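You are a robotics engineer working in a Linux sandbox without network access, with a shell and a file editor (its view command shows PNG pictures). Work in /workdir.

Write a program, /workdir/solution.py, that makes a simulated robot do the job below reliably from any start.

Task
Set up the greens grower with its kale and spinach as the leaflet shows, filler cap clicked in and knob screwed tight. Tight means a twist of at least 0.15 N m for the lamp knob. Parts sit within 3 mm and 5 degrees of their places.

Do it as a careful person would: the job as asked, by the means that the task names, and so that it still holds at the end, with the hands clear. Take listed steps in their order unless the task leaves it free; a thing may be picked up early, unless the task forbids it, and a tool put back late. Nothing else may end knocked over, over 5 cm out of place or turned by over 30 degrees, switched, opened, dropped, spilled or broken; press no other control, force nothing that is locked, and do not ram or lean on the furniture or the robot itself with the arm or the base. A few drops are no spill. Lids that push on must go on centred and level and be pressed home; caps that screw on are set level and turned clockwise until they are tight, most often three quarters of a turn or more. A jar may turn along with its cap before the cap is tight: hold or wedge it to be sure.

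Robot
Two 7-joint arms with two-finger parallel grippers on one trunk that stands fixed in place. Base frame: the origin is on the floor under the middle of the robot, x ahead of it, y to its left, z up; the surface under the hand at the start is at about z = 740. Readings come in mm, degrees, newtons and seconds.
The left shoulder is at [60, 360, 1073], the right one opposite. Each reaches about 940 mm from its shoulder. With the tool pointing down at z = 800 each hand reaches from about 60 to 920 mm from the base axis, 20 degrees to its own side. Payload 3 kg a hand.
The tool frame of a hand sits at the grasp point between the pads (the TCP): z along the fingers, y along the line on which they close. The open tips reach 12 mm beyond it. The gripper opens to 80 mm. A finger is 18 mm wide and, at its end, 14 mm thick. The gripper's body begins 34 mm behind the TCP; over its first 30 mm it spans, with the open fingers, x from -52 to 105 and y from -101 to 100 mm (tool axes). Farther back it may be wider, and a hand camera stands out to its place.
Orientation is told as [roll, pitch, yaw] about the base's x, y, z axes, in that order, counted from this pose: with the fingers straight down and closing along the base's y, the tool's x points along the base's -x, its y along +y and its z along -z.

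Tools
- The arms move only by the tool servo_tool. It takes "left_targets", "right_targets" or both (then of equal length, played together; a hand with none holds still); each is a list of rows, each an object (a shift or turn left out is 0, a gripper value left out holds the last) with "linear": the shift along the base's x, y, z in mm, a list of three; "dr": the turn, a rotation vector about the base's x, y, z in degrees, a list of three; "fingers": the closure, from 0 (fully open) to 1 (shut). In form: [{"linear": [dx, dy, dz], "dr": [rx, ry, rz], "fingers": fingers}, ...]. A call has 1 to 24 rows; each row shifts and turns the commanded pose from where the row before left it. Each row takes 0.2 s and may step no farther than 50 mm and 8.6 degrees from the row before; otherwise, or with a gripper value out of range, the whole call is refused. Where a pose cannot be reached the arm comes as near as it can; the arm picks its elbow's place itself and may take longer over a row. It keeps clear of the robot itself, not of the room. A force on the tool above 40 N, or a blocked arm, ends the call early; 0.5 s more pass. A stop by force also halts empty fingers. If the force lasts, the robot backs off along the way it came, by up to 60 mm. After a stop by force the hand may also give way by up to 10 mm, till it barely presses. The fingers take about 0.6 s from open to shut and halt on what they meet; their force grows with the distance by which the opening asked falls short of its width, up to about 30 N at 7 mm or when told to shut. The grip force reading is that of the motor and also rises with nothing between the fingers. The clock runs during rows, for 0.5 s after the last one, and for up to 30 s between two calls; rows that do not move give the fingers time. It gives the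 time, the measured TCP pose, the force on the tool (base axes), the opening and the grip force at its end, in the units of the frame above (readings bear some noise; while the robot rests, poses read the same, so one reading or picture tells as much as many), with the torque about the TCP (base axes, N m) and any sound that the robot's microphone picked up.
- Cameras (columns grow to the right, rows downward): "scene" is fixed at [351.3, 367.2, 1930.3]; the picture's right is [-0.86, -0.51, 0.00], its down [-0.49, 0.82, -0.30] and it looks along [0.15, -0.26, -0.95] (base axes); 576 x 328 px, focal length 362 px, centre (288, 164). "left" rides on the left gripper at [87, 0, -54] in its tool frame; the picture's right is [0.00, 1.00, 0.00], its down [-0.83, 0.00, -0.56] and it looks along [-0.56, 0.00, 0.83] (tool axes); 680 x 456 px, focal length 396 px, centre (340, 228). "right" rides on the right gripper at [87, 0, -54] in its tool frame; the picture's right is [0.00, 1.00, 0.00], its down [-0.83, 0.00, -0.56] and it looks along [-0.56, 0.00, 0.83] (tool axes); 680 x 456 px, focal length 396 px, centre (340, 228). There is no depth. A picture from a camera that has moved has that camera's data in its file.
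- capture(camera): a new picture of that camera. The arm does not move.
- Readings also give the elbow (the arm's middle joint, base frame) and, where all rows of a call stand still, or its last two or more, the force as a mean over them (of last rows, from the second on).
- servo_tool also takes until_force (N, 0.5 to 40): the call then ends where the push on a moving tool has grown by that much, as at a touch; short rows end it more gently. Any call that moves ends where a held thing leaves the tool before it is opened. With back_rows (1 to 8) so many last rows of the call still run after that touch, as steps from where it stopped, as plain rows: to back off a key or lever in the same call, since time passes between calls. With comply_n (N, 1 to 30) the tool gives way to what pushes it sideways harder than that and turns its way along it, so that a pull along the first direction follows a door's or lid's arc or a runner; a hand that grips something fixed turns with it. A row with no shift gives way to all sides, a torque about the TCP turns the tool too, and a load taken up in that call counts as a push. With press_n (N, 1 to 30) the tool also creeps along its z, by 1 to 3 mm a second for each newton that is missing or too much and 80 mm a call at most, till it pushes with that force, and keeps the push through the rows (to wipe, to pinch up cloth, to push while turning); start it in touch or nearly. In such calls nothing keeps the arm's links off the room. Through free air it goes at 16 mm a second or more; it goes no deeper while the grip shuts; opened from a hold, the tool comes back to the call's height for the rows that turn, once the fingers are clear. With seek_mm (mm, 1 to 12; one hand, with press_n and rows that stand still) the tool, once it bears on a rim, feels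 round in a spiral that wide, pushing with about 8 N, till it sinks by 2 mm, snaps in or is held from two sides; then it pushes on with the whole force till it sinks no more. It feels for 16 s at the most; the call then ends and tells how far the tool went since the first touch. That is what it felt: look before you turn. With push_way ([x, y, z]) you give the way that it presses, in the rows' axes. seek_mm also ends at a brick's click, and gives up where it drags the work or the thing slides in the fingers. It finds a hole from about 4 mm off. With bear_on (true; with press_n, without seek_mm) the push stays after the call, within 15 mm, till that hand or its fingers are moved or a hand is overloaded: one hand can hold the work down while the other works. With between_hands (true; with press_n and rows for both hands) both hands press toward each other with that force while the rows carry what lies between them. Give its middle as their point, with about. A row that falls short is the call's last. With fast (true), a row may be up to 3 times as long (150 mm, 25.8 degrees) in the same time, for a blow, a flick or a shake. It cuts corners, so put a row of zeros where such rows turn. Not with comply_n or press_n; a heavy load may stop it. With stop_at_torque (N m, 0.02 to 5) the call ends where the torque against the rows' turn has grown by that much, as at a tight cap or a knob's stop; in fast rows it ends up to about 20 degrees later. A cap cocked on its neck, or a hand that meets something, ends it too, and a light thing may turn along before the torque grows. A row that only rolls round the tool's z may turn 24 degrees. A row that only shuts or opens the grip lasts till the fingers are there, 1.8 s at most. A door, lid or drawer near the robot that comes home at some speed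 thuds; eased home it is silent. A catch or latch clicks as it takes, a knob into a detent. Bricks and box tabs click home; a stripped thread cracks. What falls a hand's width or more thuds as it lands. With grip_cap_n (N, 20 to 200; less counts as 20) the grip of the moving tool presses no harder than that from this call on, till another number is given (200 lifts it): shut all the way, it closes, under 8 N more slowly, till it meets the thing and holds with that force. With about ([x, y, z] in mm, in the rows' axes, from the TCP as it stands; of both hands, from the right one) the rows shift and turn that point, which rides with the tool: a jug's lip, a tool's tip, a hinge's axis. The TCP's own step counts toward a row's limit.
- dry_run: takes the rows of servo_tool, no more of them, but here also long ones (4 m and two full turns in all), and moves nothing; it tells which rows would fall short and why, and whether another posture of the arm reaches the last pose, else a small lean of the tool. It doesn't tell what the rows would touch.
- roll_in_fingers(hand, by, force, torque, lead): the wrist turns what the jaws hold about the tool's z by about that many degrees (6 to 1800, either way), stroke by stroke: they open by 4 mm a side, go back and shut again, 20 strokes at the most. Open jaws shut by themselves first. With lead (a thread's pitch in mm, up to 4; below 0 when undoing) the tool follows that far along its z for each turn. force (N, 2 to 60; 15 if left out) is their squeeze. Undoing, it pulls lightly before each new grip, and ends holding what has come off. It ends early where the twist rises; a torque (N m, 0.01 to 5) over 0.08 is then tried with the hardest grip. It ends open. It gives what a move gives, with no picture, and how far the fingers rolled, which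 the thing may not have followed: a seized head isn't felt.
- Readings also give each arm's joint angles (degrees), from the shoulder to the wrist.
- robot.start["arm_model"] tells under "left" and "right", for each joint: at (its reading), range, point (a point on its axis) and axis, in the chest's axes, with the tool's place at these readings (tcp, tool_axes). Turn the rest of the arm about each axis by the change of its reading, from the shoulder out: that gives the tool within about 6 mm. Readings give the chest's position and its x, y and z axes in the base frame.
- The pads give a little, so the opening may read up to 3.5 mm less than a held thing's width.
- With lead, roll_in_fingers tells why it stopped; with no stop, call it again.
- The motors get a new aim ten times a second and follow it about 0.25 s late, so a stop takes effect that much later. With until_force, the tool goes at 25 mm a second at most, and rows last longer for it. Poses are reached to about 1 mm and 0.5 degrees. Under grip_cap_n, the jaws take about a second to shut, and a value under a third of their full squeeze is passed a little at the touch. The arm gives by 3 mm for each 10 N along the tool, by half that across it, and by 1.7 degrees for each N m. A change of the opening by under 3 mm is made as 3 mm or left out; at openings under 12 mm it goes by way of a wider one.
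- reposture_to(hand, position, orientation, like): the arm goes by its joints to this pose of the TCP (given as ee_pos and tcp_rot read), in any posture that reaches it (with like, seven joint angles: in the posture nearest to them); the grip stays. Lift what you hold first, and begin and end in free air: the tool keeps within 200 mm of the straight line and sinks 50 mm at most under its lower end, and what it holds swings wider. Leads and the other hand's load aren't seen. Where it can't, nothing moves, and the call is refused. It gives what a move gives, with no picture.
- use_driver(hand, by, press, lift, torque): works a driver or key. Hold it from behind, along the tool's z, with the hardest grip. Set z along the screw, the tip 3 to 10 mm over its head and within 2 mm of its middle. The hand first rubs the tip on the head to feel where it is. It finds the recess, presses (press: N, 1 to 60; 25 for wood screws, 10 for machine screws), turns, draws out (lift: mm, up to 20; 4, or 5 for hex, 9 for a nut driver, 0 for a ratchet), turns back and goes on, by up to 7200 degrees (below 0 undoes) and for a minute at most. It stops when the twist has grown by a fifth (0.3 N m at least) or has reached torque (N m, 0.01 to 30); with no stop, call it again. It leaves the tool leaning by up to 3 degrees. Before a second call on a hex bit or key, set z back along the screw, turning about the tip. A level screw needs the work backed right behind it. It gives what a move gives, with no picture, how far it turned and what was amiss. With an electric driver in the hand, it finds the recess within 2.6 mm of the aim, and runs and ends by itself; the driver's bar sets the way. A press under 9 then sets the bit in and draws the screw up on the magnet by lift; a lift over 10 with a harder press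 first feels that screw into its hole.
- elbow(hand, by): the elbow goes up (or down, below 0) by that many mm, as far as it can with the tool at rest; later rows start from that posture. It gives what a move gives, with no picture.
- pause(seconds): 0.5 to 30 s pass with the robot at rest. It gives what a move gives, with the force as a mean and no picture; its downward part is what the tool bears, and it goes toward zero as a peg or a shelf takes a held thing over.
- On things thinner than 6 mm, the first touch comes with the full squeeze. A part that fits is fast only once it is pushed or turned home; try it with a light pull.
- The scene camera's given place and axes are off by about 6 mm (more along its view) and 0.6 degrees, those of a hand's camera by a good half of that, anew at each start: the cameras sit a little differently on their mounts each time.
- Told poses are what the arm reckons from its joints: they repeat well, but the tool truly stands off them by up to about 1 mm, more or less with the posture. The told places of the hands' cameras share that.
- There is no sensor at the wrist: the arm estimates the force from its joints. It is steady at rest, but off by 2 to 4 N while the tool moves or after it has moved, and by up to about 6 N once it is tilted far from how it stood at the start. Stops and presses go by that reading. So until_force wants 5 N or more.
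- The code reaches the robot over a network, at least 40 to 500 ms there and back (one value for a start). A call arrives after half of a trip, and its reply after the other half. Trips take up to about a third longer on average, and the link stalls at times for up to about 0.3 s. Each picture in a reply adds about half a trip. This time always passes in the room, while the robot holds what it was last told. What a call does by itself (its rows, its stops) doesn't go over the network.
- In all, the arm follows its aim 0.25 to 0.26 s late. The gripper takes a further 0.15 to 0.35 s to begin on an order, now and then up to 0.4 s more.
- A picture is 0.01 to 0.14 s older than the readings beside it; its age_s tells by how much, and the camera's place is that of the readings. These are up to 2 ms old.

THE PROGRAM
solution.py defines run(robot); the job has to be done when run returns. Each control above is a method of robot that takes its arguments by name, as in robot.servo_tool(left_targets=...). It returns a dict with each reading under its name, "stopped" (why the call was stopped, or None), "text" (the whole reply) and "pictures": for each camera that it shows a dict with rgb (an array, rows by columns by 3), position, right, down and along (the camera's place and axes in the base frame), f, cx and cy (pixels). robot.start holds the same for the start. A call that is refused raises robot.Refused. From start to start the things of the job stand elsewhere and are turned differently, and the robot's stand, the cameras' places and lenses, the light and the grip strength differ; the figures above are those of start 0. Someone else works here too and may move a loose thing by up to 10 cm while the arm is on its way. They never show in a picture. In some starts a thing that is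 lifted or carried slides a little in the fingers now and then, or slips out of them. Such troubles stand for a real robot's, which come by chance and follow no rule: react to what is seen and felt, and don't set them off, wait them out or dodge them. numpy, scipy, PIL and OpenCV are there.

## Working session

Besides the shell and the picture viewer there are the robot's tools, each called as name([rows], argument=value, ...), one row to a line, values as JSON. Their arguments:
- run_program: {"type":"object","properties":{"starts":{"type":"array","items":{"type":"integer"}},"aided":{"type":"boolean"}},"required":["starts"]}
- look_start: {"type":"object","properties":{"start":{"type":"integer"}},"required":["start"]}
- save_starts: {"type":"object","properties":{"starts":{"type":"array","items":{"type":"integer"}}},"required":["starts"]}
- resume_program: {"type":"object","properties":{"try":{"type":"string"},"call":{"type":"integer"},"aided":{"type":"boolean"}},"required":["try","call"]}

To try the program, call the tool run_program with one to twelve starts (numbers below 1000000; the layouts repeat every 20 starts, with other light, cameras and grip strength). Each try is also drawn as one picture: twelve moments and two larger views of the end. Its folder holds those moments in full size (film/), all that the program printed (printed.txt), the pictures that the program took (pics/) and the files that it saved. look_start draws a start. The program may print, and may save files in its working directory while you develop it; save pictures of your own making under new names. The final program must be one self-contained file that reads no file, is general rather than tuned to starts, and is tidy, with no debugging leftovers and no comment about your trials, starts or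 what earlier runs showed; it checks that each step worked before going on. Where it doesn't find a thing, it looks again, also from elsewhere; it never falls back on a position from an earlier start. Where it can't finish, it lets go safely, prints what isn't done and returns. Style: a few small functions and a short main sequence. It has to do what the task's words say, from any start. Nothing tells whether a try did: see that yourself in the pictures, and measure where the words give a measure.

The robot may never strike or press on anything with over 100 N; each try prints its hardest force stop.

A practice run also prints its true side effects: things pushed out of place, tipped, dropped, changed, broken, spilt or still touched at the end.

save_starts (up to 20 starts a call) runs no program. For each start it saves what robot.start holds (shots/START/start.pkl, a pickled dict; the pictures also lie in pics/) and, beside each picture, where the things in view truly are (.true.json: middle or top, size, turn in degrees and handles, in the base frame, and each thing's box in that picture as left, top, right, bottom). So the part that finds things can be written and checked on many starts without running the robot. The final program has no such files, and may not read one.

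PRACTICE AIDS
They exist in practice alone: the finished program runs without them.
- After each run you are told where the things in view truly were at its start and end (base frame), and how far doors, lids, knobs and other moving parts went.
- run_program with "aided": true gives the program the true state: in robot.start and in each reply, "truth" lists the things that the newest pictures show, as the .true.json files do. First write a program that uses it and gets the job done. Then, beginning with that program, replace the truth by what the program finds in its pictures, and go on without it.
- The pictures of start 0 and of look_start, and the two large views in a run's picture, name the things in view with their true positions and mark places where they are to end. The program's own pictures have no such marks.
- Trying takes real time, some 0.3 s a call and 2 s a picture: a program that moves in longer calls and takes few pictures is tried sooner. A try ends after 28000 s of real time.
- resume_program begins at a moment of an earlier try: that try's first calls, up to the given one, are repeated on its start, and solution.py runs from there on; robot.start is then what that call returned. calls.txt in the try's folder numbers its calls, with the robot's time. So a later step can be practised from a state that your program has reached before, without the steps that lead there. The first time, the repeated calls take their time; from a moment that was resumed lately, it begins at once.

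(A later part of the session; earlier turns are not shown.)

run_program(starts=[20,21,22,23,24,25,26,27,28,29,30,31])

```text
start 20: the program ran to its end; ended at 33 s after 18 calls; force stops 0; side effects: none; picture: runs/006_start20/film.png
truly, at the start (base frame, mm): grower tank middle [565.0, 81.0, 775.0], turned 164.0 degrees; water pump middle [762.0, -115.0, 771.0], turned -111.0 degrees; planting deck middle [722.0, 421.0, 765.0], turned -85.0 degrees; net basket middle [543.0, -132.0, 774.0], turned -90.0 degrees; kale plug middle [662.0, -82.0, 765.0], turned 172.0 degrees; clear dome middle [678.0, -142.0, 767.0], turned -126.0 degrees; net basket middle [564.0, -215.0, 774.0], turned 15.0 degrees; kale plug middle [617.0, -132.0, 773.0], turned -90.0 degrees; clear dome middle [696.0, -213.0, 767.0], turned -76.0 degrees; net basket middle [543.0, -276.0, 774.0], turned -90.0 degrees; spinach plug middle [713.0, -364.0, 773.0], turned 5.0 degrees; clear dome middle [674.0, -311.0, 767.0], turned 99.0 degrees; net basket middle [350.0, -187.0, 766.0], turned -85.0 degrees; spinach plug middle [620.0, -171.0, 773.0], turned -93.0 degrees; clear dome middle [818.0, -327.0, 764.0], turned -176.0 degrees; water gauge middle [763.0, -348.0, 784.0], turned -90.0 degrees
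truly, at the end (base frame, mm): grower tank middle [565.0, 81.0, 775.0], turned 164.0 degrees; water pump middle [762.0, -115.0, 771.0], turned -111.0 degrees; planting deck middle [722.0, 421.0, 765.0], turned -85.0 degrees; net basket middle [543.0, -132.0, 774.0], turned -90.0 degrees; kale plug middle [662.0, -82.0, 765.0], turned 172.0 degrees; clear dome middle [678.0, -142.0, 767.0], turned -126.0 degrees; net basket middle [564.0, -215.0, 774.0], turned 15.0 degrees; kale plug middle [617.0, -132.0, 773.0], turned -90.0 degrees; clear dome middle [696.0, -213.0, 767.0], turned -76.0 degrees; net basket middle [543.0, -276.0, 774.0], turned -90.0 degrees; spinach plug middle [713.0, -364.0, 773.0], turned 5.0 degrees; clear dome middle [674.0, -311.0, 767.0], turned 99.0 degrees; net basket middle [350.0, -187.0, 766.0], turned -85.0 degrees; spinach plug middle [620.0, -171.0, 773.0], turned -93.0 degrees; clear dome middle [818.0, -327.0, 764.0], turned -176.0 degrees; water gauge middle [763.0, -348.0, 784.0], turned -90.0 degrees
left jump err [-0.3 -0.3  0. ] [ 0.1 -0.1  0.3] None [-31. -43.  -0. 160.   0.  62. -31.] [ 0. -0. -0.  0. -0. -0.  0.] 2.3
right jump err [-0.2 -0.6 -0.3] [ 0.1 -0.1 -0.2] None [ 19. -15.  -0. 130.   5.  79.  17.] [ 0. -0. -0.  0. -0. -0.  0.] 3.8
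right jump err [-0.1 -0.1 -0.3] [ 0.  -0.2  0.2] None [ 11.  37.   1.  63.   4. 102.  12.] [ 0. -0. -0.  0.  0. -0. -0.] 2.8
right jump err [-0.6  0.1  0.3] [-0.   0.  -0.1] None [ 30.  13.   1. 101.   8.  62. 117.] [ 2. -0. -3. -0.  1.  0. -0.] 3.5
right jump err [-0.1  0.1 -0.3] [ 0.1  0.2 -0.1] None [ -2.  -2.   0. 119.  -9.  62. -88.] [10.  0. -9. -0. -0.  0.  0.] 5.8
right jump err [-1.2 -0.3  0.4] [-0.1 -0.1 -0.4] None [-31. -42.   0. 160.  -0.  62. -31.] [ 0. -0. -0.  0. -0. -0.  0.] 2.5
left jump err [-0.5  0.6 -0.5] [-0.  -0.   0.1] None [ -5.  -8.   0. 121.  -1.  77.  -4.] [-1. -0.  1.  0.  0. -0. -0.] 18.8
left jump err [0.2 1.3 0.1] [ 0.1 -0.  -0.1] None [ 23.  10.   0. 100.   6.  85.  22.] [-3. -0.  3.  0. -1.  0.  0.] 2.5
left jump err [-0.2  0.1 -0.7] [-0.1  0.1  0.2] None [  7.   6.  -0. 109.  -9.  67. -80.] [-0.  0.  0. -0.  0.  0.  0.] 4.1
left jump err [-0.1  0.1 -0.3] [ 0.1 -0.1  0. ] None [ 10.   4.   0. 111.   9.  65.  86.] [ 2. -0. -2.  0. -0. -0.  0.] 4.9

start 21: the program ran to its end; ended at 33 s after 18 calls; force stops 0; side effects: none; picture: runs/006_start21/film.png
truly, at the start (base frame, mm): grower tank middle [570.0, 8.0, 775.0], turned 177.0 degrees; water pump middle [726.0, -159.0, 771.0], turned -93.0 degrees; planting deck middle [679.0, 343.0, 765.0], turned -94.0 degrees; net basket middle [493.0, -182.0, 774.0], turned -90.0 degrees; kale plug middle [544.0, -315.0, 773.0], turned 11.0 degrees; clear dome middle [641.0, -182.0, 767.0], turned -90.0 degrees; net basket middle [493.0, -254.0, 774.0], turned -90.0 degrees; kale plug middle [578.0, -133.0, 765.0], turned -118.0 degrees; clear dome middle [641.0, -254.0, 767.0], turned -90.0 degrees; net basket middle [493.0, -326.0, 774.0], turned -90.0 degrees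; spinach plug middle [494.0, -462.0, 751.0], turned 157.0 degrees; clear dome middle [641.0, -326.0, 767.0], turned -90.0 degrees; net basket middle [412.0, -252.0, 766.0], turned 133.0 degrees; spinach plug middle [567.0, -254.0, 773.0], turned -90.0 degrees; clear dome middle [599.0, -397.0, 767.0], turned 57.0 degrees; water gauge middle [713.0, -398.0, 784.0], turned -90.0 degrees
truly, at the end (base frame, mm): grower tank middle [570.0, 8.0, 775.0], turned 177.0 degrees; water pump middle [726.0, -159.0, 771.0], turned -93.0 degrees; planting deck middle [679.0, 343.0, 765.0], turned -94.0 degrees; net basket middle [493.0, -182.0, 774.0], turned -90.0 degrees; kale plug middle [544.0, -315.0, 773.0], turned 11.0 degrees; clear dome middle [641.0, -182.0, 767.0], turned -90.0 degrees; net basket middle [493.0, -254.0, 774.0], turned -90.0 degrees; kale plug middle [578.0, -133.0, 765.0], turned -118.0 degrees; clear dome middle [641.0, -254.0, 767.0], turned -90.0 degrees; net basket middle [493.0, -326.0, 774.0], turned -90.0 degrees; spinach plug middle [494.0, -462.0, 751.0], turned 157.0 degrees; clear dome middle [641.0, -326.0, 767.0], turned -90.0 degrees; net basket middle [412.0, -252.0, 766.0], turned 133.0 degrees; spinach plug middle [567.0, -254.0, 773.0], turned -90.0 degrees; clear dome middle [599.0, -397.0, 767.0], turned 57.0 degrees; water gauge middle [713.0, -398.0, 784.0], turned -90.0 degrees
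left jump err [-0.3 -0.2  0.3] [0.1 0.  0. ] None [-31. -43.  -0. 160.   0.  62. -31.] [ 0. -0. -0.  0. -0. -0.  0.] 2.5
right jump err [-0.1  0.  -0.5] [-0.1  0.  -0.1] None [ 19. -15.  -0. 130.   5.  79.  17.] [ 0. -0. -0.  0. -0. -0.  0.] 4.0
right jump err [-0.1  0.3  0.4] [ 0.1 -0.1  0.3] None [ 11.  37.   1.  63.   4. 102.  12.] [ 0. -0. -0.  0.  0. -0. -0.] 3.1
right jump err [-0.1 -0.   0.4] [ 0.1 -0.2  0.1] None [ 30.  13.   1. 101.   8.  62. 117.] [ 2. -0. -2.  0.  1. -0. -0.] 3.7
right jump err [-0.5 -0.1 -0.3] [ 0.1 -0.1 -0.1] None [ -2.  -2.   0. 119.  -9.  62. -88.] [ 9. -0. -9.  0. -0. -0.  0.] 6.1
right jump err [-0.2 -0.3 -0.5] [-0.1 -0.1 -0. ] None [-31. -43.  -0. 160.   0.  62. -31.] [ 0. -0. -0.  0. -0. -0.  0.] 2.6
left jump err [ 0.1 -0.6 -0.2] [ 0.1 -0.2 -0. ] None [ -5.  -8.   0. 121.  -1.  77.  -4.] [-1. -0.  1.  0. -0. -0.  0.] 19.1
left jump err [-0.2 -0.6 -0.6] [-0.1  0.1  0. ] None [ 23.  10.   0. 100.   6.  85.  22.] [-2.  0.  2.  0. -0. -0.  0.] 2.1
left jump err [-0.2  0.6 -0.2] [-0.  -0.3 -0. ] None [  7.   6.  -0. 109.  -9.  67. -80.] [ 1. -0. -1.  0.  0. -0. -0.] 3.7
left jump err [ 0.1 -0.   0. ] [ 0.1 -0.2 -0.1] None [ 10.   4.   0. 111.   9.  65.  86.] [ 4. -0. -4.  0.  0. -0. -0.] 5.1

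start 22: the program ran to its end; ended at 32 s after 18 calls; force stops 0; side effects: none; picture: runs/006_start22/film.png
truly, at the start (base frame, mm): grower tank middle [581.0, 153.0, 775.0], turned -159.0 degrees; water pump middle [713.0, -32.0, 771.0], turned -90.0 degrees; planting deck middle [674.0, 437.0, 765.0], turned -91.0 degrees; net basket middle [493.0, -32.0, 774.0], turned -90.0 degrees; kale plug middle [704.0, -204.0, 773.0], turned -179.0 degrees; clear dome middle [641.0, -32.0, 767.0], turned -90.0 degrees; net basket middle [493.0, -104.0, 774.0], turned -90.0 degrees; kale plug middle [561.0, -1.0, 773.0], turned -4.0 degrees; clear dome middle [641.0, -104.0, 767.0], turned -90.0 degrees; net basket middle [493.0, -176.0, 774.0], turned -90.0 degrees; spinach plug middle [749.0, -274.0, 773.0], turned 89.0 degrees; clear dome middle [641.0, -176.0, 767.0], turned -90.0 degrees; net basket middle [460.0, -264.0, 774.0], turned -25.0 degrees; spinach plug middle [578.0, -62.0, 773.0], turned 27.0 degrees; clear dome middle [581.0, -251.0, 767.0], turned -107.0 degrees; water gauge middle [713.0, -248.0, 784.0], turned -90.0 degrees
truly, at the end (base frame, mm): grower tank middle [581.0, 153.0, 775.0], turned -159.0 degrees; water pump middle [713.0, -32.0, 771.0], turned -90.0 degrees; planting deck middle [674.0, 437.0, 765.0], turned -91.0 degrees; net basket middle [493.0, -32.0, 774.0], turned -90.0 degrees; kale plug middle [704.0, -204.0, 773.0], turned -179.0 degrees; net basket middle [493.0, -104.0, 774.0], turned -90.0 degrees; clear dome middle [641.0, -104.0, 767.0], turned -90.0 degrees; net basket middle [493.0, -176.0, 774.0], turned -90.0 degrees; spinach plug middle [749.0, -274.0, 773.0], turned 89.0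 degrees; clear dome middle [641.0, -176.0, 767.0], turned -90.0 degrees; net basket middle [460.0, -264.0, 774.0], turned -25.0 degrees; clear dome middle [581.0, -251.0, 767.0], turned -107.0 degrees; water gauge middle [713.0, -248.0, 784.0], turned -90.0 degrees; lamp post middle [461.0, 442.0, 763.0], turned 55.0 degrees; lamp hood middle [543.0, 439.0, 760.0], turned -91.0 degrees; filler cap middle [713.0, -104.0, 758.0], turned -90.0 degrees
left jump err [0.  0.2 0.4] [0. 0. 0.] None [-31. -43.   0. 160.  -0.  62. -31.] [ 0.  0. -1. -0. -0.  0.  0.] 1.9
right jump err [-0.1  0.5  0.1] [ 0.  -0.3  0.2] None [ 19. -15.  -0. 130.   5.  79.  17.] [ 0. -0. -0.  0. -0. -0. -0.] 3.3
right jump err [-0.1  0.   0.3] [0.1 0.  0.1] None [ 11.  37.   1.  63.   4. 102.  12.] [-0. -0.  0.  0. -0. -0. -0.] 3.0
right jump err [-0.5  0.4  0.3] [-0.   0.  -0.2] None [ 30.  13.   1. 101.   8.  62. 117.] [ 2.  0. -2. -0.  0.  0.  0.] 3.5
right jump err [ 0.6 -0.6 -0.2] [ 0.1  0.1 -0. ] None [ -2.  -2.   0. 119.  -9.  62. -88.] [ 9.  0. -9. -0. -0.  0.  0.] 5.9
right jump err [-0.6 -0.3 -0.3] [ 0.1 -0.3  0. ] None [-31. -43.  -0. 160.   0.  62. -31.] [ 0. -0. -0.  0. -0. -0.  0.] 2.5
left jump err [-0.7  0.6  0.4] [ 0.  -0.3  0.1] None [ -5.  -8.   0. 121.  -1.  77.  -4.] [-0. -0.  0.  0.  0. -0.  0.] 19.0
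left jump err [-0.9  0.6 -0.5] [ 0.  -0.   0.1] None [ 23.  10.   0. 100.   6.  85.  22.] [-2. -0.  2.  0. -0. -0.  0.] 2.0
left jump err [ 0.1 -0.   0.2] [-0.   0.  -0.1] None [  7.   6.  -0. 109.  -9.  67. -80.] [ 1.  0. -1.  0.  0.  0. -0.] 4.2
left jump err [-0. -0.  0.] [-0.1  0.   0. ] None [ 10.   4.   0. 111.   9.  65.  86.] [ 4. -0. -4. -0.  0. -0. -0.] 5.0

start 23: the program ran to its end; ended at 34 s after 18 calls; force stops 0; side effects: none; picture: runs/006_start23/film.png
truly, at the start (base frame, mm): grower tank middle [803.0, 97.0, 775.0], turned -179.0 degrees; water pump middle [813.0, -82.0, 771.0], turned -90.0 degrees; planting deck middle [784.0, 420.0, 765.0], turned -90.0 degrees; net basket middle [593.0, -82.0, 774.0], turned -90.0 degrees; kale plug middle [667.0, -226.0, 773.0], turned -90.0 degrees; clear dome middle [734.0, -38.0, 766.0], turned -59.0 degrees; net basket middle [593.0, -154.0, 774.0], turned -90.0 degrees; kale plug middle [659.0, -76.0, 773.0], turned -30.0 degrees; clear dome middle [748.0, -130.0, 767.0], turned 127.0 degrees; net basket middle [609.0, -219.0, 774.0], turned 98.0 degrees; spinach plug middle [660.0, -278.0, 773.0], turned 48.0 degrees; clear dome middle [741.0, -226.0, 767.0], turned -90.0 degrees; net basket middle [560.0, -326.0, 774.0], turned 19.0 degrees; spinach plug middle [667.0, -154.0, 773.0], turned -90.0 degrees; clear dome middle [628.0, -347.0, 764.0], turned -108.0 degrees; water gauge middle [813.0, -298.0, 784.0], turned -90.0 degrees
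truly, at the end (base frame, mm): grower tank middle [803.0, 97.0, 775.0], turned -179.0 degrees; water pump middle [813.0, -82.0, 771.0], turned -90.0 degrees; planting deck middle [784.0, 420.0, 765.0], turned -90.0 degrees; kale plug middle [667.0, -226.0, 773.0], turned -90.0 degrees; clear dome middle [734.0, -38.0, 766.0], turned -59.0 degrees; net basket middle [593.0, -154.0, 774.0], turned -90.0 degrees; kale plug middle [659.0, -76.0, 773.0], turned -30.0 degrees; clear dome middle [748.0, -130.0, 767.0], turned 127.0 degrees; net basket middle [609.0, -219.0, 774.0], turned 98.0 degrees; spinach plug middle [660.0, -278.0, 773.0], turned 48.0 degrees; clear dome middle [741.0, -226.0, 767.0], turned -90.0 degrees; net basket middle [560.0, -326.0, 774.0], turned 19.0 degrees; spinach plug middle [667.0, -154.0, 773.0], turned -90.0 degrees; clear dome middle [628.0, -347.0, 764.0], turned -108.0 degrees; water gauge middle [813.0, -298.0, 784.0], turned -90.0 degrees; lamp post middle [571.0, 423.0, 763.0], turned 55.0 degrees
left jump err [ 0.  -0.1 -0.2] [ 0.  -0.1  0.1] None [-31. -43.  -0. 160.   0.  62. -31.] [ 0. -0. -0.  0. -0. -0.  0.] 2.3
right jump err [ 0.5 -0.3 -0.1] [ 0.2 -0.1  0. ] None [ 19. -15.  -0. 130.   5.  79.  17.] [ 0. -0. -0.  0.  0. -0. -0.] 3.7
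right jump err [ 0.2 -0.5  0.3] [-0.  -0.2 -0.1] None [ 11.  37.   1.  63.   4. 102.  12.] [ 0. -0. -0.  0.  0. -0.  0.] 3.2
right jump err [0.1 0.1 0.4] [ 0.1 -0.2 -0. ] None [ 30.  13.   1. 101.   8.  62. 117.] [ 2. -0. -2.  0.  1. -0. -0.] 3.7
right jump err [-0.4  0.3  0. ] [ 0.1 -0.3 -0.1] None [ -2.  -2.   0. 119.  -9.  62. -88.] [ 9. -0. -9.  0. -0. -0.  0.] 6.1
right jump err [-0.1 -0.1  0. ] [-0.1 -0.1 -0. ] None [-31. -43.   0. 160.  -0.  62. -31.] [ 0. -0. -0.  0. -0. -0.  0.] 2.7
left jump err [ 0.5  0.  -0.1] [ 0.1 -0.2  0.2] None [ -5.  -8.   0. 121.  -1.  77.  -4.] [-0. -0.  0.  0. -0. -0.  0.] 19.1
left jump err [ 0.1  1.8 -0. ] [ 0.1 -0.1  0.1] None [ 23.  10.   0. 100.   6.  85.  22.] [-1. -0.  1.  0. -0. -0.  0.] 2.8
left jump err [-0.2  1.8 -0.3] [-0.1  0.1 -0.1] None [  7.   6.  -0. 109.  -9.  67. -80.] [ 1.  0. -2.  0.  0.  0. -1.] 3.9
left jump err [ 0.1  0.4 -0.3] [-0.1 -0.2 -0.1] None [ 10.   4.   0. 111.   9.  65.  86.] [ 4. -0. -4.  0.  0. -0. -0.] 5.9

start 24: the program ran to its end; ended at 38 s after 18 calls; force stops 0; side effects: none; picture: runs/006_start24/film.png
truly, at the start (base frame, mm): grower tank middle [584.0, 53.0, 775.0], turned -8.0 degrees; water pump middle [763.0, -132.0, 771.0], turned -90.0 degrees; planting deck middle [733.0, 405.0, 765.0], turned -93.0 degrees; net basket middle [543.0, -132.0, 774.0], turned -90.0 degrees; kale plug middle [637.0, -135.0, 773.0], turned -55.0 degrees; clear dome middle [691.0, -132.0, 767.0], turned -90.0 degrees; net basket middle [543.0, -204.0, 774.0], turned -90.0 degrees; kale plug middle [624.0, -198.0, 773.0], turned -136.0 degrees; clear dome middle [691.0, -204.0, 767.0], turned -90.0 degrees; net basket middle [542.0, -296.0, 774.0], turned -115.0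 degrees; spinach plug middle [626.0, -379.0, 773.0], turned -104.0 degrees; clear dome middle [691.0, -276.0, 767.0], turned -90.0 degrees; net basket middle [508.0, -375.0, 774.0], turned 156.0 degrees; spinach plug middle [639.0, -320.0, 773.0], turned -115.0 degrees; clear dome middle [686.0, -379.0, 767.0], turned -59.0 degrees; water gauge middle [763.0, -348.0, 784.0], turned -90.0 degrees
truly, at the end (base frame, mm): grower tank middle [584.0, 53.0, 775.0], turned -8.0 degrees; water pump middle [763.0, -132.0, 771.0], turned -90.0 degrees; planting deck middle [733.0, 405.0, 765.0], turned -93.0 degrees; net basket middle [543.0, -132.0, 774.0], turned -90.0 degrees; kale plug middle [637.0, -135.0, 773.0], turned -55.0 degrees; clear dome middle [691.0, -132.0, 767.0], turned -90.0 degrees; net basket middle [543.0, -204.0, 774.0], turned -90.0 degrees; kale plug middle [624.0, -198.0, 773.0], turned -136.0 degrees; clear dome middle [691.0, -204.0, 767.0], turned -90.0 degrees; net basket middle [542.0, -296.0, 774.0], turned -115.0 degrees; spinach plug middle [626.0, -379.0, 773.0], turned -104.0 degrees; clear dome middle [691.0, -276.0, 767.0], turned -90.0 degrees; net basket middle [508.0, -375.0, 774.0], turned 156.0 degrees; spinach plug middle [639.0, -320.0, 773.0], turned -115.0 degrees; clear dome middle [686.0, -379.0, 767.0], turned -59.0 degrees; water gauge middle [763.0, -348.0, 784.0], turned -90.0 degrees
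left jump err [-0.6  0.6 -0.5] [-0.1 -0.1 -0.1] None [-31. -43.  -0. 160.   0.  62. -31.] [ 0. -0. -1.  0. -0. -0.  0.] 2.5
right jump err [-0.1  0.  -0.1] [-0.2 -0.1 -0.1] None [ 19. -15.  -0. 130.   5.  79.  17.] [ 0. -0. -0.  0. -0. -0.  0.] 4.3
right jump err [-0.1 -0.6  0.2] [-0.2  0.1  0.3] None [ 11.  37.   1.  63.   4. 102.  12.] [ 0.  0. -0. -0. -0.  0. -0.] 3.6
right jump err [0.  0.1 0.3] [-0.2 -0.1  0.1] None [ 30.  13.   1. 101.   8.  62. 117.] [ 2. -0. -2. -0.  0.  0. -0.] 4.2
right jump err [0.2 0.3 0.3] [ 0.1 -0.3 -0.2] None [ -2.  -2.   0. 119.  -9.  62. -88.] [ 9. -0. -9.  0. -0. -0.  0.] 6.5
right jump err [0.3 0.  0. ] [ 0.1 -0.  -0.2] None [-31. -42.   0. 160.  -0.  62. -31.] [ 0.  0. -0.  0. -0. -0.  0.] 3.0
left jump err [ 0.4 -0.3 -0. ] [ 0.3 -0.  -0.2] None [ -5.  -8.   0. 121.  -1.  77.  -4.] [-1.  0.  1.  0. -0. -0. -0.] 21.3
left jump err [ 0.2  1.4 -0.3] [-0.   0.1  0.1] None [ 23.  10.   0. 100.   6.  85.  22.] [-1. -0.  1.  0. -0.  0.  0.] 3.2
left jump err [ 0.4 -0.3 -0.4] [-0.2  0.1 -0.1] None [  7.   6.  -0. 109.  -9.  67. -80.] [ 2.  0. -2. -0.  0.  0. -0.] 4.9
left jump err [-0.2  0.3 -0.1] [0.1 0.1 0.2] None [ 10.   4.   0. 111.   9.  65.  86.] [ 4. -0. -4. -0.  0.  0.  0.] 5.8

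start 25: the program ran to its end; ended at 36 s after 18 calls; force stops 0; side effects: none; picture: runs/006_start25/film.png
truly, at the start (base frame, mm): grower tank middle [693.0, 100.0, 775.0], turned -17.0 degrees; water pump middle [813.0, -82.0, 771.0], turned -90.0 degrees; planting deck middle [774.0, 428.0, 765.0], turned -90.0 degrees; net basket middle [615.0, -84.0, 774.0], turned 166.0 degrees; kale plug middle [667.0, -226.0, 773.0], turned -90.0 degrees; clear dome middle [741.0, -82.0, 767.0], turned -90.0 degrees; net basket middle [593.0, -154.0, 774.0], turned -90.0 degrees; kale plug middle [669.0, -92.0, 773.0], turned 96.0 degrees; clear dome middle [741.0, -154.0, 767.0], turned -90.0 degrees; net basket middle [593.0, -226.0, 774.0], turned -90.0 degrees; spinach plug middle [653.0, -345.0, 765.0], turned 146.0 degrees; clear dome middle [741.0, -226.0, 767.0], turned -90.0 degrees; net basket middle [482.0, -260.0, 766.0], turned 66.0 degrees; spinach plug middle [648.0, -166.0, 773.0], turned 158.0 degrees; clear dome middle [740.0, -324.0, 767.0], turned 174.0 degrees; water gauge middle [813.0, -298.0, 784.0], turned -90.0 degrees
truly, at the end (base frame, mm): grower tank middle [693.0, 100.0, 775.0], turned -17.0 degrees; water pump middle [813.0, -82.0, 771.0], turned -90.0 degrees; planting deck middle [774.0, 428.0, 765.0], turned -90.0 degrees; kale plug middle [667.0, -226.0, 773.0], turned -90.0 degrees; clear dome middle [741.0, -82.0, 767.0], turned -90.0 degrees; net basket middle [593.0, -154.0, 774.0], turned -90.0 degrees; kale plug middle [669.0, -92.0, 773.0], turned 96.0 degrees; clear dome middle [741.0, -154.0, 767.0], turned -90.0 degrees; net basket middle [593.0, -226.0, 774.0], turned -90.0 degrees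; spinach plug middle [653.0, -345.0, 765.0], turned 146.0 degrees; clear dome middle [741.0, -226.0, 767.0], turned -90.0 degrees; net basket middle [482.0, -260.0, 766.0], turned 66.0 degrees; spinach plug middle [648.0, -166.0, 773.0], turned 158.0 degrees; clear dome middle [740.0, -324.0, 767.0], turned 174.0 degrees; water gauge middle [813.0, -298.0, 784.0], turned -90.0 degrees; lamp post middle [561.0, 431.0, 763.0], turned 55.0 degrees
left jump err [-0.3  0.   0.1] [ 0.1 -0.2  0.1] None [-31. -42.   0. 160.  -0.  62. -31.] [ 0. -0. -0.  0. -0. -0.  0.] 2.1
right jump err [0.2 0.4 0. ] [-0.2 -0.3 -0.1] None [ 19. -15.  -0. 130.   5.  79.  17.] [ 0. -0. -0.  0. -0. -0.  0.] 3.6
right jump err [-0.2  0.5  0.5] [-0.1 -0.2  0.2] None [ 11.  37.   1.  63.   4. 102.  12.] [ 0. -0. -1.  0.  0. -0. -0.] 3.4
right jump err [-0.3  0.7  0.2] [-0.  -0.1 -0.3] None [ 30.  13.   1. 101.   8.  62. 117.] [ 2. -0. -2.  0.  1. -0.  0.] 3.9
right jump err [-0.1 -0.4  0.5] [-0.1 -0.1  0.1] None [ -2.  -2.   0. 119.  -9.  62. -88.] [ 9. -0. -9.  0. -0. -0.  0.] 6.3
right jump err [-0.3  0.2 -0.3] [-0.1 -0.1 -0.2] None [-31. -43.   0. 160.  -0.  62. -31.] [ 0. -0. -0.  0. -0. -0.  0.] 2.8
left jump err [-0.8  0.9 -0.2] [ 0.1 -0.  -0.2] None [ -5.  -8.   0. 121.  -1.  77.  -4.] [-0. -0.  0.  0. -0. -0. -0.] 20.8
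left jump err [-1.3  0.  -0. ] [0.1 0.1 0.2] None [ 23.  10.   0. 100.   6.  85.  22.] [-1. -0.  1.  0. -0.  0.  0.] 2.4
left jump err [ 0. -0.  0.] [-0.1  0.1  0. ] None [  7.   6.  -0. 109.  -9.  67. -80.] [ 2. -0. -2. -0.  0.  0. -0.] 4.6
left jump err [-0.5 -0.2 -0.1] [ 0.2  0.1 -0.1] None [ 10.   4.   0. 111.   9.  65.  86.] [ 4. -0. -4. -0.  0.  0. -0.] 5.5

start 26: the program ran to its end; ended at 38 s after 18 calls; force stops 0; side effects: none; picture: runs/006_start26/film.png
truly, at the start (base frame, mm): grower tank middle [613.0, 201.0, 775.0], turned -169.0 degrees; water pump middle [713.0, 18.0, 771.0], turned -90.0 degrees; planting deck middle [668.0, 516.0, 765.0], turned -82.0 degrees; net basket middle [493.0, 18.0, 774.0], turned -90.0 degrees; kale plug middle [571.0, -147.0, 773.0], turned -22.0 degrees; clear dome middle [641.0, 18.0, 767.0], turned -90.0 degrees; net basket middle [493.0, -54.0, 774.0], turned -90.0 degrees; kale plug middle [567.0, 18.0, 773.0], turned -90.0 degrees; clear dome middle [641.0, -54.0, 767.0], turned -90.0 degrees; net basket middle [493.0, -126.0, 774.0], turned -90.0 degrees; spinach plug middle [784.0, -133.0, 751.0], turned -96.0 degrees; clear dome middle [641.0, -126.0, 767.0], turned -90.0 degrees; net basket middle [373.0, -2.0, 766.0], turned 82.0 degrees; spinach plug middle [588.0, -60.0, 773.0], turned 120.0 degrees; clear dome middle [585.0, -245.0, 765.0], turned -78.0 degrees; water gauge middle [713.0, -198.0, 784.0], turned -90.0 degrees
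truly, at the end (base frame, mm): grower tank middle [613.0, 201.0, 775.0], turned -169.0 degrees; water pump middle [713.0, 18.0, 771.0], turned -90.0 degrees; planting deck middle [668.0, 516.0, 765.0], turned -82.0 degrees; net basket middle [493.0, 18.0, 774.0], turned -90.0 degrees; kale plug middle [571.0, -147.0, 773.0], turned -22.0 degrees; clear dome middle [641.0, 18.0, 767.0], turned -90.0 degrees; net basket middle [493.0, -54.0, 774.0], turned -90.0 degrees; kale plug middle [567.0, 18.0, 773.0], turned -90.0 degrees; clear dome middle [641.0, -54.0, 767.0], turned -90.0 degrees; net basket middle [493.0, -126.0, 774.0], turned -90.0 degrees; spinach plug middle [784.0, -133.0, 751.0], turned -96.0 degrees; clear dome middle [641.0, -126.0, 767.0], turned -90.0 degrees; net basket middle [373.0, -2.0, 766.0], turned 82.0 degrees; spinach plug middle [588.0, -60.0, 773.0], turned 120.0 degrees; clear dome middle [585.0, -245.0, 765.0], turned -78.0 degrees; water gauge middle [713.0, -198.0, 784.0], turned -90.0 degrees
left jump err [-0.5  0.  -0.2] [ 0.  -0.1  0.1] None [-31. -43.   0. 160.  -0.  62. -31.] [ 0. -0. -1.  0. -0. -0.  0.] 2.1
right jump err [-0.1  0.   0. ] [ 0.2 -0.2 -0.3] None [ 19. -15.  -0. 130.   5.  79.  17.] [-1. -0.  1.  0.  0. -0. -0.] 3.8
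right jump err [ 0.3 -0.3  0.2] [ 0.1 -0.1  0.1] None [ 11.  37.   1.  63.   4. 102.  12.] [ 1. -0. -2.  0.  1. -0. -1.] 3.6
right jump err [-0.3 -0.1 -0.2] [ 0.1 -0.  -0.2] None [ 30.  13.   1. 101.   8.  62. 117.] [ 1. -0. -1.  0.  0. -0.  0.] 4.1
right jump err [-0.6 -0.2 -0.4] [ 0.1 -0.1  0. ] None [ -2.  -2.   0. 119.  -9.  62. -88.] [ 8. -0. -8.  0. -0. -0.  0.] 6.4
right jump err [ 0.1  0.1 -0.1] [ 0.   0.1 -0.1] None [-31. -43.  -0. 160.   0.  62. -31.] [ 0.  0. -0. -0. -0.  0.  0.] 3.2
left jump err [-0.6  0.1  0.3] [-0.   0.1  0.2] None [ -5.  -8.   0. 121.  -1.  77.  -4.] [-1. -0.  1.  0.  0.  0.  0.] 22.0
left jump err [-0.3 -0.4 -0. ] [ 0.1 -0.1  0.2] None [ 23.  10.   0. 100.   6.  85.  22.] [-1. -0.  2.  0. -0. -0.  0.] 2.5
left jump err [-0.2  0.1  0.2] [-0.1  0.2  0. ] None [  7.   6.  -0. 109.  -9.  67. -80.] [ 1.  0. -1. -0.  0.  0. -0.] 4.8
left jump err [ 0.3 -0.4 -0.7] [ 0.2  0.2 -0.2] None [ 10.   4.   0. 111.   9.  65.  86.] [ 4.  0. -4. -0.  0.  0. -0.] 5.7

start 27: the program ran to its end; ended at 40 s after 18 calls; force stops 0; side effects: none; picture: runs/006_start27/film.png
truly, at the start (base frame, mm): grower tank middle [687.0, 60.0, 775.0], turned 176.0 degrees; water pump middle [775.0, -75.0, 767.0], turned 174.0 degrees; planting deck middle [720.0, 314.0, 765.0], turned -89.0 degrees; net basket middle [543.0, -132.0, 774.0], turned -90.0 degrees; kale plug middle [642.0, -267.0, 773.0], turned 80.0 degrees; clear dome middle [691.0, -132.0, 767.0], turned -90.0 degrees; net basket middle [543.0, -204.0, 774.0], turned -90.0 degrees; kale plug middle [633.0, -150.0, 773.0], turned 15.0 degrees; clear dome middle [691.0, -204.0, 767.0], turned -90.0 degrees; net basket middle [523.0, -281.0, 774.0], turned 95.0 degrees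; spinach plug middle [833.0, -301.0, 751.0], turned 112.0 degrees; clear dome middle [691.0, -276.0, 767.0], turned -90.0 degrees; net basket middle [452.0, -235.0, 766.0], turned -169.0 degrees; spinach plug middle [596.0, -264.0, 773.0], turned -127.0 degrees; clear dome middle [691.0, -348.0, 767.0], turned -90.0 degrees; water gauge middle [763.0, -348.0, 784.0], turned -90.0 degrees
truly, at the end (base frame, mm): grower tank middle [687.0, 60.0, 775.0], turned 176.0 degrees; water pump middle [775.0, -75.0, 767.0], turned 174.0 degrees; planting deck middle [720.0, 314.0, 765.0], turned -89.0 degrees; net basket middle [543.0, -132.0, 774.0], turned -90.0 degrees; kale plug middle [642.0, -267.0, 773.0], turned 80.0 degrees; clear dome middle [691.0, -132.0, 767.0], turned -90.0 degrees; net basket middle [543.0, -204.0, 774.0], turned -90.0 degrees; kale plug middle [633.0, -150.0, 773.0], turned 15.0 degrees; clear dome middle [691.0, -204.0, 767.0], turned -90.0 degrees; net basket middle [523.0, -281.0, 774.0], turned 95.0 degrees; spinach plug middle [833.0, -301.0, 751.0], turned 112.0 degrees; clear dome middle [691.0, -276.0, 767.0], turned -90.0 degrees; net basket middle [452.0, -235.0, 766.0], turned -169.0 degrees; spinach plug middle [596.0, -264.0, 773.0], turned -127.0 degrees; clear dome middle [691.0, -348.0, 767.0], turned -90.0 degrees; water gauge middle [763.0, -348.0, 784.0], turned -90.0 degrees
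left jump err [-0.6 -0.1 -0.1] [-0.2  0.   0. ] None [-31. -43.  -0. 160.   0.  62. -31.] [ 0.  0. -0.  0. -0.  0. -0.] 2.2
right jump err [-0.2  0.8  0.5] [ 0.1 -0.5  0.1] None [ 19. -15.  -0. 130.   5.  79.  17.] [ 1. -0. -0.  0. -0. -0.  0.] 4.0
right jump err [ 0.5 -0.4 -0.2] [ 0.2 -0.2 -0.2] None [ 11.  37.   1.  63.   4. 102.  12.] [ 0. -0. -0.  0.  0. -0. -0.] 3.8
right jump err [-0.2  0.6 -0.1] [ 0.1 -0.  -0.1] None [ 30.  13.   1. 101.   8.  62. 117.] [ 2.  0. -2. -0.  1. -0.  0.] 4.5
right jump err [ 0.  -0.2 -0.6] [-0.  -0.2 -0.1] None [ -2.  -2.   0. 119.  -9.  62. -88.] [ 9. -0. -9.  0. -0. -0.  0.] 6.7
right jump err [ 0.  -0.1  0.2] [-0.1 -0.2 -0.2] None [-31. -43.   0. 160.  -0.  62. -31.] [ 1. -0. -1.  0. -1. -0.  1.] 3.3
left jump err [ 0.  -0.5 -0. ] [-0.2 -0.   0.1] None [ -5.  -8.   0. 121.  -1.  77.  -4.] [-1. -0.  1.  0.  0. -0. -0.] 23.1
left jump err [-0.2  1.4 -0.4] [ 0.  -0.   0.2] None [ 23.  10.   0. 100.   6.  85.  22.] [-2. -0.  2.  0. -0. -0.  0.] 3.4
left jump err [-0.1 -0.3 -0.2] [-0.1 -0.2  0.1] None [  7.   6.  -0. 109.  -9.  67. -80.] [ 1. -0. -1.  0.  0. -0. -0.] 5.0
left jump err [ 0.3 -0.1  0. ] [-0.1 -0.1 -0.1] None [ 10.   4.   0. 111.   9.  65.  86.] [ 4.  0. -4. -0.  0.  0. -0.] 5.8

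start 28: the program ran to its end; ended at 30 s after 18 calls; force stops 0; side effects: none; picture: runs/006_start28/film.png
truly, at the start (base frame, mm): grower tank middle [717.0, 207.0, 775.0], turned 174.0 degrees; water pump middle [829.0, -2.0, 771.0], turned -173.0 degrees; planting deck middle [767.0, 527.0, 765.0], turned -81.0 degrees; net basket middle [677.0, -171.0, 774.0], turned -121.0 degrees; kale plug middle [661.0, 33.0, 751.0], turned 23.0 degrees; clear dome middle [741.0, -32.0, 767.0], turned -90.0 degrees; net basket middle [571.0, -40.0, 774.0], turned 14.0 degrees; kale plug middle [644.0, -50.0, 773.0], turned -133.0 degrees; clear dome middle [741.0, -104.0, 767.0], turned -90.0 degrees; net basket middle [593.0, -176.0, 774.0], turned -90.0 degrees; spinach plug middle [845.0, -319.0, 751.0], turned -27.0 degrees; clear dome middle [741.0, -176.0, 767.0], turned -90.0 degrees; net basket middle [492.0, -117.0, 766.0], turned -163.0 degrees; spinach plug middle [667.0, -104.0, 773.0], turned -90.0 degrees; clear dome middle [756.0, -283.0, 767.0], turned 58.0 degrees; water gauge middle [813.0, -248.0, 784.0], turned -90.0 degrees
truly, at the end (base frame, mm): grower tank middle [717.0, 207.0, 775.0], turned 174.0 degrees; water pump middle [829.0, -2.0, 771.0], turned -173.0 degrees; planting deck middle [767.0, 527.0, 765.0], turned -81.0 degrees; net basket middle [677.0, -171.0, 774.0], turned -121.0 degrees; kale plug middle [661.0, 33.0, 751.0], turned 23.0 degrees; clear dome middle [741.0, -32.0, 767.0], turned -90.0 degrees; net basket middle [571.0, -40.0, 774.0], turned 14.0 degrees; kale plug middle [644.0, -50.0, 773.0], turned -133.0 degrees; clear dome middle [741.0, -104.0, 767.0], turned -90.0 degrees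; net basket middle [593.0, -176.0, 774.0], turned -90.0 degrees; spinach plug middle [845.0, -319.0, 751.0], turned -27.0 degrees; clear dome middle [741.0, -176.0, 767.0], turned -90.0 degrees; net basket middle [492.0, -117.0, 766.0], turned -163.0 degrees; spinach plug middle [667.0, -104.0, 773.0], turned -90.0 degrees; clear dome middle [756.0, -283.0, 767.0], turned 58.0 degrees; lamp post middle [556.0, 497.0, 763.0], turned 64.0 degrees
left jump err [-0.3 -0.2 -0.5] [-0.2 -0.1 -0. ] None [-31. -42.   0. 160.  -0.  62. -31.] [ 0. -0. -1.  0. -0. -0.  0.] 1.7
right jump err [0.8 0.1 0. ] [ 0.1 -0.3 -0.1] None [ 19. -15.  -0. 130.   5.  79.  17.] [-2. -0.  2.  0.  0. -0. -0.] 3.0
right jump err [0.8 0.1 0. ] [-0.1  0.  -0.3] None [ 11.  37.   1.  63.   4. 102.  12.] [ 1.  0. -2. -0.  1.  0. -0.] 2.8
right jump err [-0.2  0.1  0.1] [ 0.  -0.1  0.2] None [ 30.  13.   1. 101.   8.  62. 117.] [ 1. -0. -1.  0.  0. -0. -0.] 3.4
right jump err [-0.1 -0.3 -0.1] [ 0.2 -0.  -0.2] None [ -2.  -2.   0. 119.  -9.  62. -88.] [ 8.  0. -8. -0.  0.  0.  0.] 6.0
right jump err [ 0.  -0.1 -0.2] [-0.1 -0.1 -0. ] None [-31. -43.   0. 160.  -0.  62. -31.] [ 0. -0. -0.  0. -0. -0.  0.] 2.3
left jump err [ 0.  -0.3 -0.1] [ 0.  -0.1  0.2] None [ -5.  -8.   0. 121.  -1.  77.  -4.] [-0. -0.  0.  0.  0. -0.  0.] 17.9
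left jump err [-0.7 -1.6 -0.5] [ 0.1 -0.2 -0.2] None [ 23.  10.   0. 100.   6.  85.  22.] [-1. -0.  1.  0. -0. -0.  0.] 1.6
left jump err [ 0.3  0.8 -0.1] [-0.   0.2  0.2] None [  7.   6.  -0. 109.  -9.  67. -80.] [ 2.  0. -2. -0.  0.  0. -0.] 3.4
left jump err [-0.2  0.1  0.2] [-0.  -0.2  0.2] None [ 10.   4.   0. 111.   9.  65.  86.] [ 4. -0. -4.  0.  0. -0.  0.] 4.8

start 29: the program ran to its end; ended at 36 s after 18 calls; force stops 0; side effects: none; picture: runs/006_start29/film.png
truly, at the start (base frame, mm): grower tank middle [592.0, 73.0, 775.0], turned 6.0 degrees; water pump middle [713.0, -132.0, 771.0], turned -90.0 degrees; planting deck middle [680.0, 330.0, 765.0], turned -89.0 degrees; net basket middle [493.0, -132.0, 774.0], turned -90.0 degrees; kale plug middle [567.0, -276.0, 773.0], turned -90.0 degrees; clear dome middle [641.0, -132.0, 767.0], turned -90.0 degrees; net basket middle [493.0, -204.0, 774.0], turned -90.0 degrees; kale plug middle [572.0, -174.0, 773.0], turned 134.0 degrees; clear dome middle [641.0, -204.0, 767.0], turned -90.0 degrees; net basket middle [493.0, -276.0, 774.0], turned -90.0 degrees; spinach plug middle [588.0, -324.0, 773.0], turned -104.0 degrees; clear dome middle [641.0, -276.0, 767.0], turned -90.0 degrees; net basket middle [394.0, -144.0, 766.0], turned -57.0 degrees; spinach plug middle [548.0, -234.0, 773.0], turned -116.0 degrees; clear dome middle [641.0, -348.0, 767.0], turned -90.0 degrees; water gauge middle [713.0, -348.0, 784.0], turned -90.0 degrees
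truly, at the end (base frame, mm): grower tank middle [592.0, 73.0, 775.0], turned 6.0 degrees; water pump middle [713.0, -132.0, 771.0], turned -90.0 degrees; planting deck middle [680.0, 330.0, 765.0], turned -89.0 degrees; net basket middle [493.0, -132.0, 774.0], turned -90.0 degrees; kale plug middle [567.0, -276.0, 773.0], turned -90.0 degrees; clear dome middle [641.0, -132.0, 767.0], turned -90.0 degrees; net basket middle [493.0, -204.0, 774.0], turned -90.0 degrees; kale plug middle [572.0, -174.0, 773.0], turned 134.0 degrees; clear dome middle [641.0, -204.0, 767.0], turned -90.0 degrees; net basket middle [493.0, -276.0, 774.0], turned -90.0 degrees; spinach plug middle [588.0, -324.0, 773.0], turned -104.0 degrees; clear dome middle [641.0, -276.0, 767.0], turned -90.0 degrees; net basket middle [394.0, -144.0, 766.0], turned -57.0 degrees; spinach plug middle [548.0, -234.0, 773.0], turned -116.0 degrees; clear dome middle [641.0, -348.0, 767.0], turned -90.0 degrees; water gauge middle [713.0, -348.0, 784.0], turned -90.0 degrees
left jump err [ 0.1  0.  -0.2] [ 0.1 -0.3  0.2] None [-31. -43.  -0. 160.   0.  62. -31.] [ 0. -0. -0.  0. -0. -0.  0.] 2.4
right jump err [-0.5  0.3 -0.2] [-0.1 -0.4 -0.3] None [ 19. -15.  -0. 130.   5.  79.  17.] [-0. -0.  0.  0. -0. -0.  0.] 3.9
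right jump err [ 0.1 -0.1 -0.4] [ 0.  -0.1  0.1] None [ 11.  37.   1.  63.   4. 102.  12.] [ 0. -0. -0.  0.  0. -0. -0.] 3.3
right jump err [ 0.5 -0.  -0.4] [-0.1  0.1 -0.1] None [ 30.  13.   1. 101.   8.  62. 117.] [ 2.  0. -2. -0.  1.  0. -0.] 3.9
right jump err [ 0.2 -0.3 -0.4] [-0.2 -0.1 -0.2] None [ -2.  -2.   0. 119.  -9.  62. -88.] [ 9. -0. -9.  0. -1. -0.  1.] 6.3
right jump err [-0.3  0.2 -0.2] [-0.1 -0.3 -0.3] None [-31. -43.   0. 160.  -0.  62. -31.] [ 0. -0. -0.  0. -0. -0.  0.] 2.7
left jump err [ 0.2 -0.3 -0. ] [ 0.   0.1 -0.1] None [ -5.  -8.   0. 121.  -1.  77.  -4.] [-0.  0.  0. -0.  0.  0. -0.] 20.0
left jump err [0.2 0.7 0.3] [ 0.  -0.1  0.1] None [ 23.  10.   0. 100.   6.  85.  22.] [-1. -0.  1.  0. -0. -0.  0.] 3.0
left jump err [-0.3 -0.3  0.1] [-0.1 -0.2  0.2] None [  7.   6.  -0. 109.  -9.  67. -80.] [ 2. -0. -2.  0.  0. -0. -0.] 4.5
left jump err [ 0.2 -0.4  0.2] [-0.1  0.   0. ] None [ 10.   4.   0. 111.   9.  65.  86.] [ 4.  0. -4. -0.  0.  0. -0.] 5.3

start 30: the program ran to its end; ended at 32 s after 18 calls; force stops 0; side effects: none; picture: runs/006_start30/film.png
truly, at the start (base frame, mm): grower tank middle [571.0, 75.0, 775.0], turned 172.0 degrees; water pump middle [763.0, -132.0, 771.0], turned -90.0 degrees; planting deck middle [728.0, 379.0, 765.0], turned -95.0 degrees; net basket middle [543.0, -132.0, 774.0], turned -90.0 degrees; kale plug middle [617.0, -276.0, 773.0], turned -90.0 degrees; clear dome middle [691.0, -132.0, 767.0], turned -90.0 degrees; net basket middle [543.0, -204.0, 774.0], turned -90.0 degrees; kale plug middle [631.0, -113.0, 773.0], turned 175.0 degrees; clear dome middle [691.0, -204.0, 767.0], turned -90.0 degrees; net basket middle [525.0, -299.0, 774.0], turned 68.0 degrees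; spinach plug middle [590.0, -360.0, 773.0], turned 143.0 degrees; clear dome middle [691.0, -276.0, 767.0], turned -90.0 degrees; net basket middle [397.0, -256.0, 766.0], turned 8.0 degrees; spinach plug middle [595.0, -193.0, 773.0], turned -129.0 degrees; clear dome middle [691.0, -348.0, 767.0], turned -90.0 degrees; water gauge middle [763.0, -348.0, 784.0], turned -90.0 degrees
truly, at the end (base frame, mm): grower tank middle [571.0, 75.0, 775.0], turned 172.0 degrees; water pump middle [763.0, -132.0, 771.0], turned -90.0 degrees; planting deck middle [728.0, 379.0, 765.0], turned -95.0 degrees; net basket middle [543.0, -132.0, 774.0], turned -90.0 degrees; kale plug middle [617.0, -276.0, 773.0], turned -90.0 degrees; clear dome middle [691.0, -132.0, 767.0], turned -90.0 degrees; net basket middle [543.0, -204.0, 774.0], turned -90.0 degrees; kale plug middle [631.0, -113.0, 773.0], turned 175.0 degrees; clear dome middle [691.0, -204.0, 767.0], turned -90.0 degrees; net basket middle [525.0, -299.0, 774.0], turned 68.0 degrees; spinach plug middle [590.0, -360.0, 773.0], turned 143.0 degrees; clear dome middle [691.0, -276.0, 767.0], turned -90.0 degrees; net basket middle [397.0, -256.0, 766.0], turned 8.0 degrees; spinach plug middle [595.0, -193.0, 773.0], turned -129.0 degrees; clear dome middle [691.0, -348.0, 767.0], turned -90.0 degrees; water gauge middle [763.0, -348.0, 784.0], turned -90.0 degrees
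left jump err [-0.1 -0.4 -0.1] [ 0.2 -0.  -0.1] None [-31. -42.   0. 160.  -0.  62. -31.] [ 0. -0. -0.  0. -0. -0.  0.] 2.1
right jump err [0.1 0.4 0.2] [-0.  -0.2 -0.1] None [ 19. -15.  -0. 130.   5.  79.  17.] [-0. -0.  0.  0.  0. -0.  0.] 3.8
right jump err [-0.4  0.3  0.1] [ 0.2 -0.1 -0.1] None [ 11.  37.   1.  63.   4. 102.  12.] [-0. -0.  0.  0.  0. -0. -0.] 2.8
right jump err [-0.1  0.3 -0.5] [ 0.  -0.3  0.1] None [ 30.  13.   1. 101.   8.  62. 117.] [ 2. -0. -2.  0.  0. -0. -0.] 3.5
right jump err [ 0.2 -0.2 -0.3] [ 0.  -0.1  0.1] None [ -2.  -2.   0. 119.  -9.  62. -88.] [ 9. -0. -9.  0. -0. -0.  0.] 5.7
right jump err [-0.1 -0.3  0.1] [ 0.3 -0.1 -0.1] None [-31. -43.   0. 160.  -0.  62. -31.] [ 1.  0. -1.  0. -0. -0.  0.] 2.3
left jump err [ 0.6 -0.3 -0.3] [-0.1 -0.1  0.1] None [ -5.  -8.   0. 121.  -1.  77.  -4.] [-1.  0.  1.  0.  0. -0. -0.] 18.0
left jump err [-0.2  1.3 -0.4] [ 0.1 -0.2  0.2] None [ 23.  10.   0. 100.   6.  85.  22.] [-2. -0.  2.  0. -0. -0.  0.] 2.4
left jump err [ 0.3 -0.   0. ] [ 0.2 -0.2  0.1] None [  7.   6.  -0. 109.  -9.  67. -80.] [ 1.  0. -1.  0. -0. -0.  0.] 4.1
left jump err [-0.1  0.1  0. ] [-0.1 -0.1 -0.1] None [ 10.   4.   0. 111.   9.  65.  86.] [ 4. -0. -4.  0.  0. -0. -0.] 4.9

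start 31: the program ran to its end; ended at 32 s after 18 calls; force stops 0; side effects: none; picture: runs/006_start31/film.png
truly, at the start (base frame, mm): grower tank middle [619.0, 170.0, 775.0], turned 156.0 degrees; water pump middle [813.0, -32.0, 771.0], turned -90.0 degrees; planting deck middle [768.0, 462.0, 765.0], turned -97.0 degrees; net basket middle [593.0, -32.0, 774.0], turned -90.0 degrees; kale plug middle [667.0, -176.0, 773.0], turned -90.0 degrees; clear dome middle [744.0, -8.0, 767.0], turned 6.0 degrees; net basket middle [593.0, -104.0, 774.0], turned -90.0 degrees; kale plug middle [676.0, -47.0, 773.0], turned 106.0 degrees; clear dome middle [776.0, -107.0, 767.0], turned -49.0 degrees; net basket middle [593.0, -176.0, 774.0], turned -90.0 degrees; spinach plug middle [667.0, -248.0, 773.0], turned -90.0 degrees; clear dome middle [741.0, -176.0, 767.0], turned -90.0 degrees; net basket middle [420.0, -39.0, 766.0], turned 172.0 degrees; spinach plug middle [660.0, -133.0, 773.0], turned 153.0 degrees; clear dome middle [720.0, -297.0, 765.0], turned 8.0 degrees; water gauge middle [813.0, -248.0, 784.0], turned -90.0 degrees
truly, at the end (base frame, mm): grower tank middle [619.0, 170.0, 775.0], turned 156.0 degrees; water pump middle [813.0, -32.0, 771.0], turned -90.0 degrees; planting deck middle [768.0, 462.0, 765.0], turned -97.0 degrees; net basket middle [593.0, -32.0, 774.0], turned -90.0 degrees; kale plug middle [667.0, -176.0, 773.0], turned -90.0 degrees; clear dome middle [744.0, -8.0, 767.0], turned 6.0 degrees; net basket middle [593.0, -104.0, 774.0], turned -90.0 degrees; kale plug middle [676.0, -47.0, 773.0], turned 106.0 degrees; clear dome middle [776.0, -107.0, 767.0], turned -49.0 degrees; net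 basket middle [593.0, -176.0, 774.0], turned -90.0 degrees; spinach plug middle [667.0, -248.0, 773.0], turned -90.0 degrees; clear dome middle [741.0, -176.0, 767.0], turned -90.0 degrees; net basket middle [420.0, -39.0, 766.0], turned 172.0 degrees; spinach plug middle [660.0, -133.0, 773.0], turned 153.0 degrees; clear dome middle [720.0, -297.0, 765.0], turned 8.0 degrees; water gauge middle [813.0, -248.0, 784.0], turned -90.0 degrees
left jump err [ 0.2  0.2 -0.2] [ 0.1 -0.2  0. ] None [-31. -43.   0. 160.  -0.  62. -31.] [ 0. -0. -0.  0. -0. -0.  0.] 1.8
right jump err [-0.2  0.   0. ] [-0.1 -0.2 -0.2] None [ 19. -15.  -0. 130.   5.  79.  17.] [ 0. -0. -0.  0. -0. -0.  0.] 3.4
right jump err [-0.1 -0.2 -0.1] [-0.1 -0.1 -0.2] None [ 11.  37.   1.  63.   4. 102.  12.] [ 0. -0. -1.  0.  0. -0. -0.] 2.9
right jump err [-0.2  0.3  0.4] [0.1 0.  0.1] None [ 30.  13.   1. 101.   8.  62. 117.] [ 2. -0. -2.  0.  1. -0. -0.] 3.6
right jump err [-0.6  0.1 -0.2] [ 0.  -0.1  0.2] None [ -2.  -2.   0. 119.  -9.  62. -88.] [ 9. -0. -9.  0. -0. -0.  0.] 5.9
right jump err [-0.2  0.4 -0.1] [-0.  -0.3 -0.3] None [-31. -42.  -0. 160.   0.  62. -31.] [ 0. -0. -0.  0. -0. -0.  1.] 2.4
left jump err [ 0.6 -0.3 -0.1] [0.  0.  0.2] None [ -5.  -8.   0. 121.  -1.  77.  -4.] [ 0.  0. -0. -0.  0. -0.  0.] 18.4
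left jump err [-0.2  1.   0.5] [ 0.   0.2 -0.1] None [ 23.  10.   0. 100.   6.  85.  22.] [ 1.  0. -1. -0.  0.  0. -0.] 2.6
left jump err [-0.3 -0.2  0.5] [-0.1 -0.2  0.1] None [  7.   6.  -0. 109.  -9.  67. -80.] [ 4. -0. -4.  0.  0. -0. -0.] 4.2
left jump err [ 0.3 -0.1 -0.4] [ 0.2 -0.   0. ] None [ 10.   4.   0. 111.   9.  65.  86.] [ 6.  0. -6. -0.  0.  0. -0.] 5.0
```

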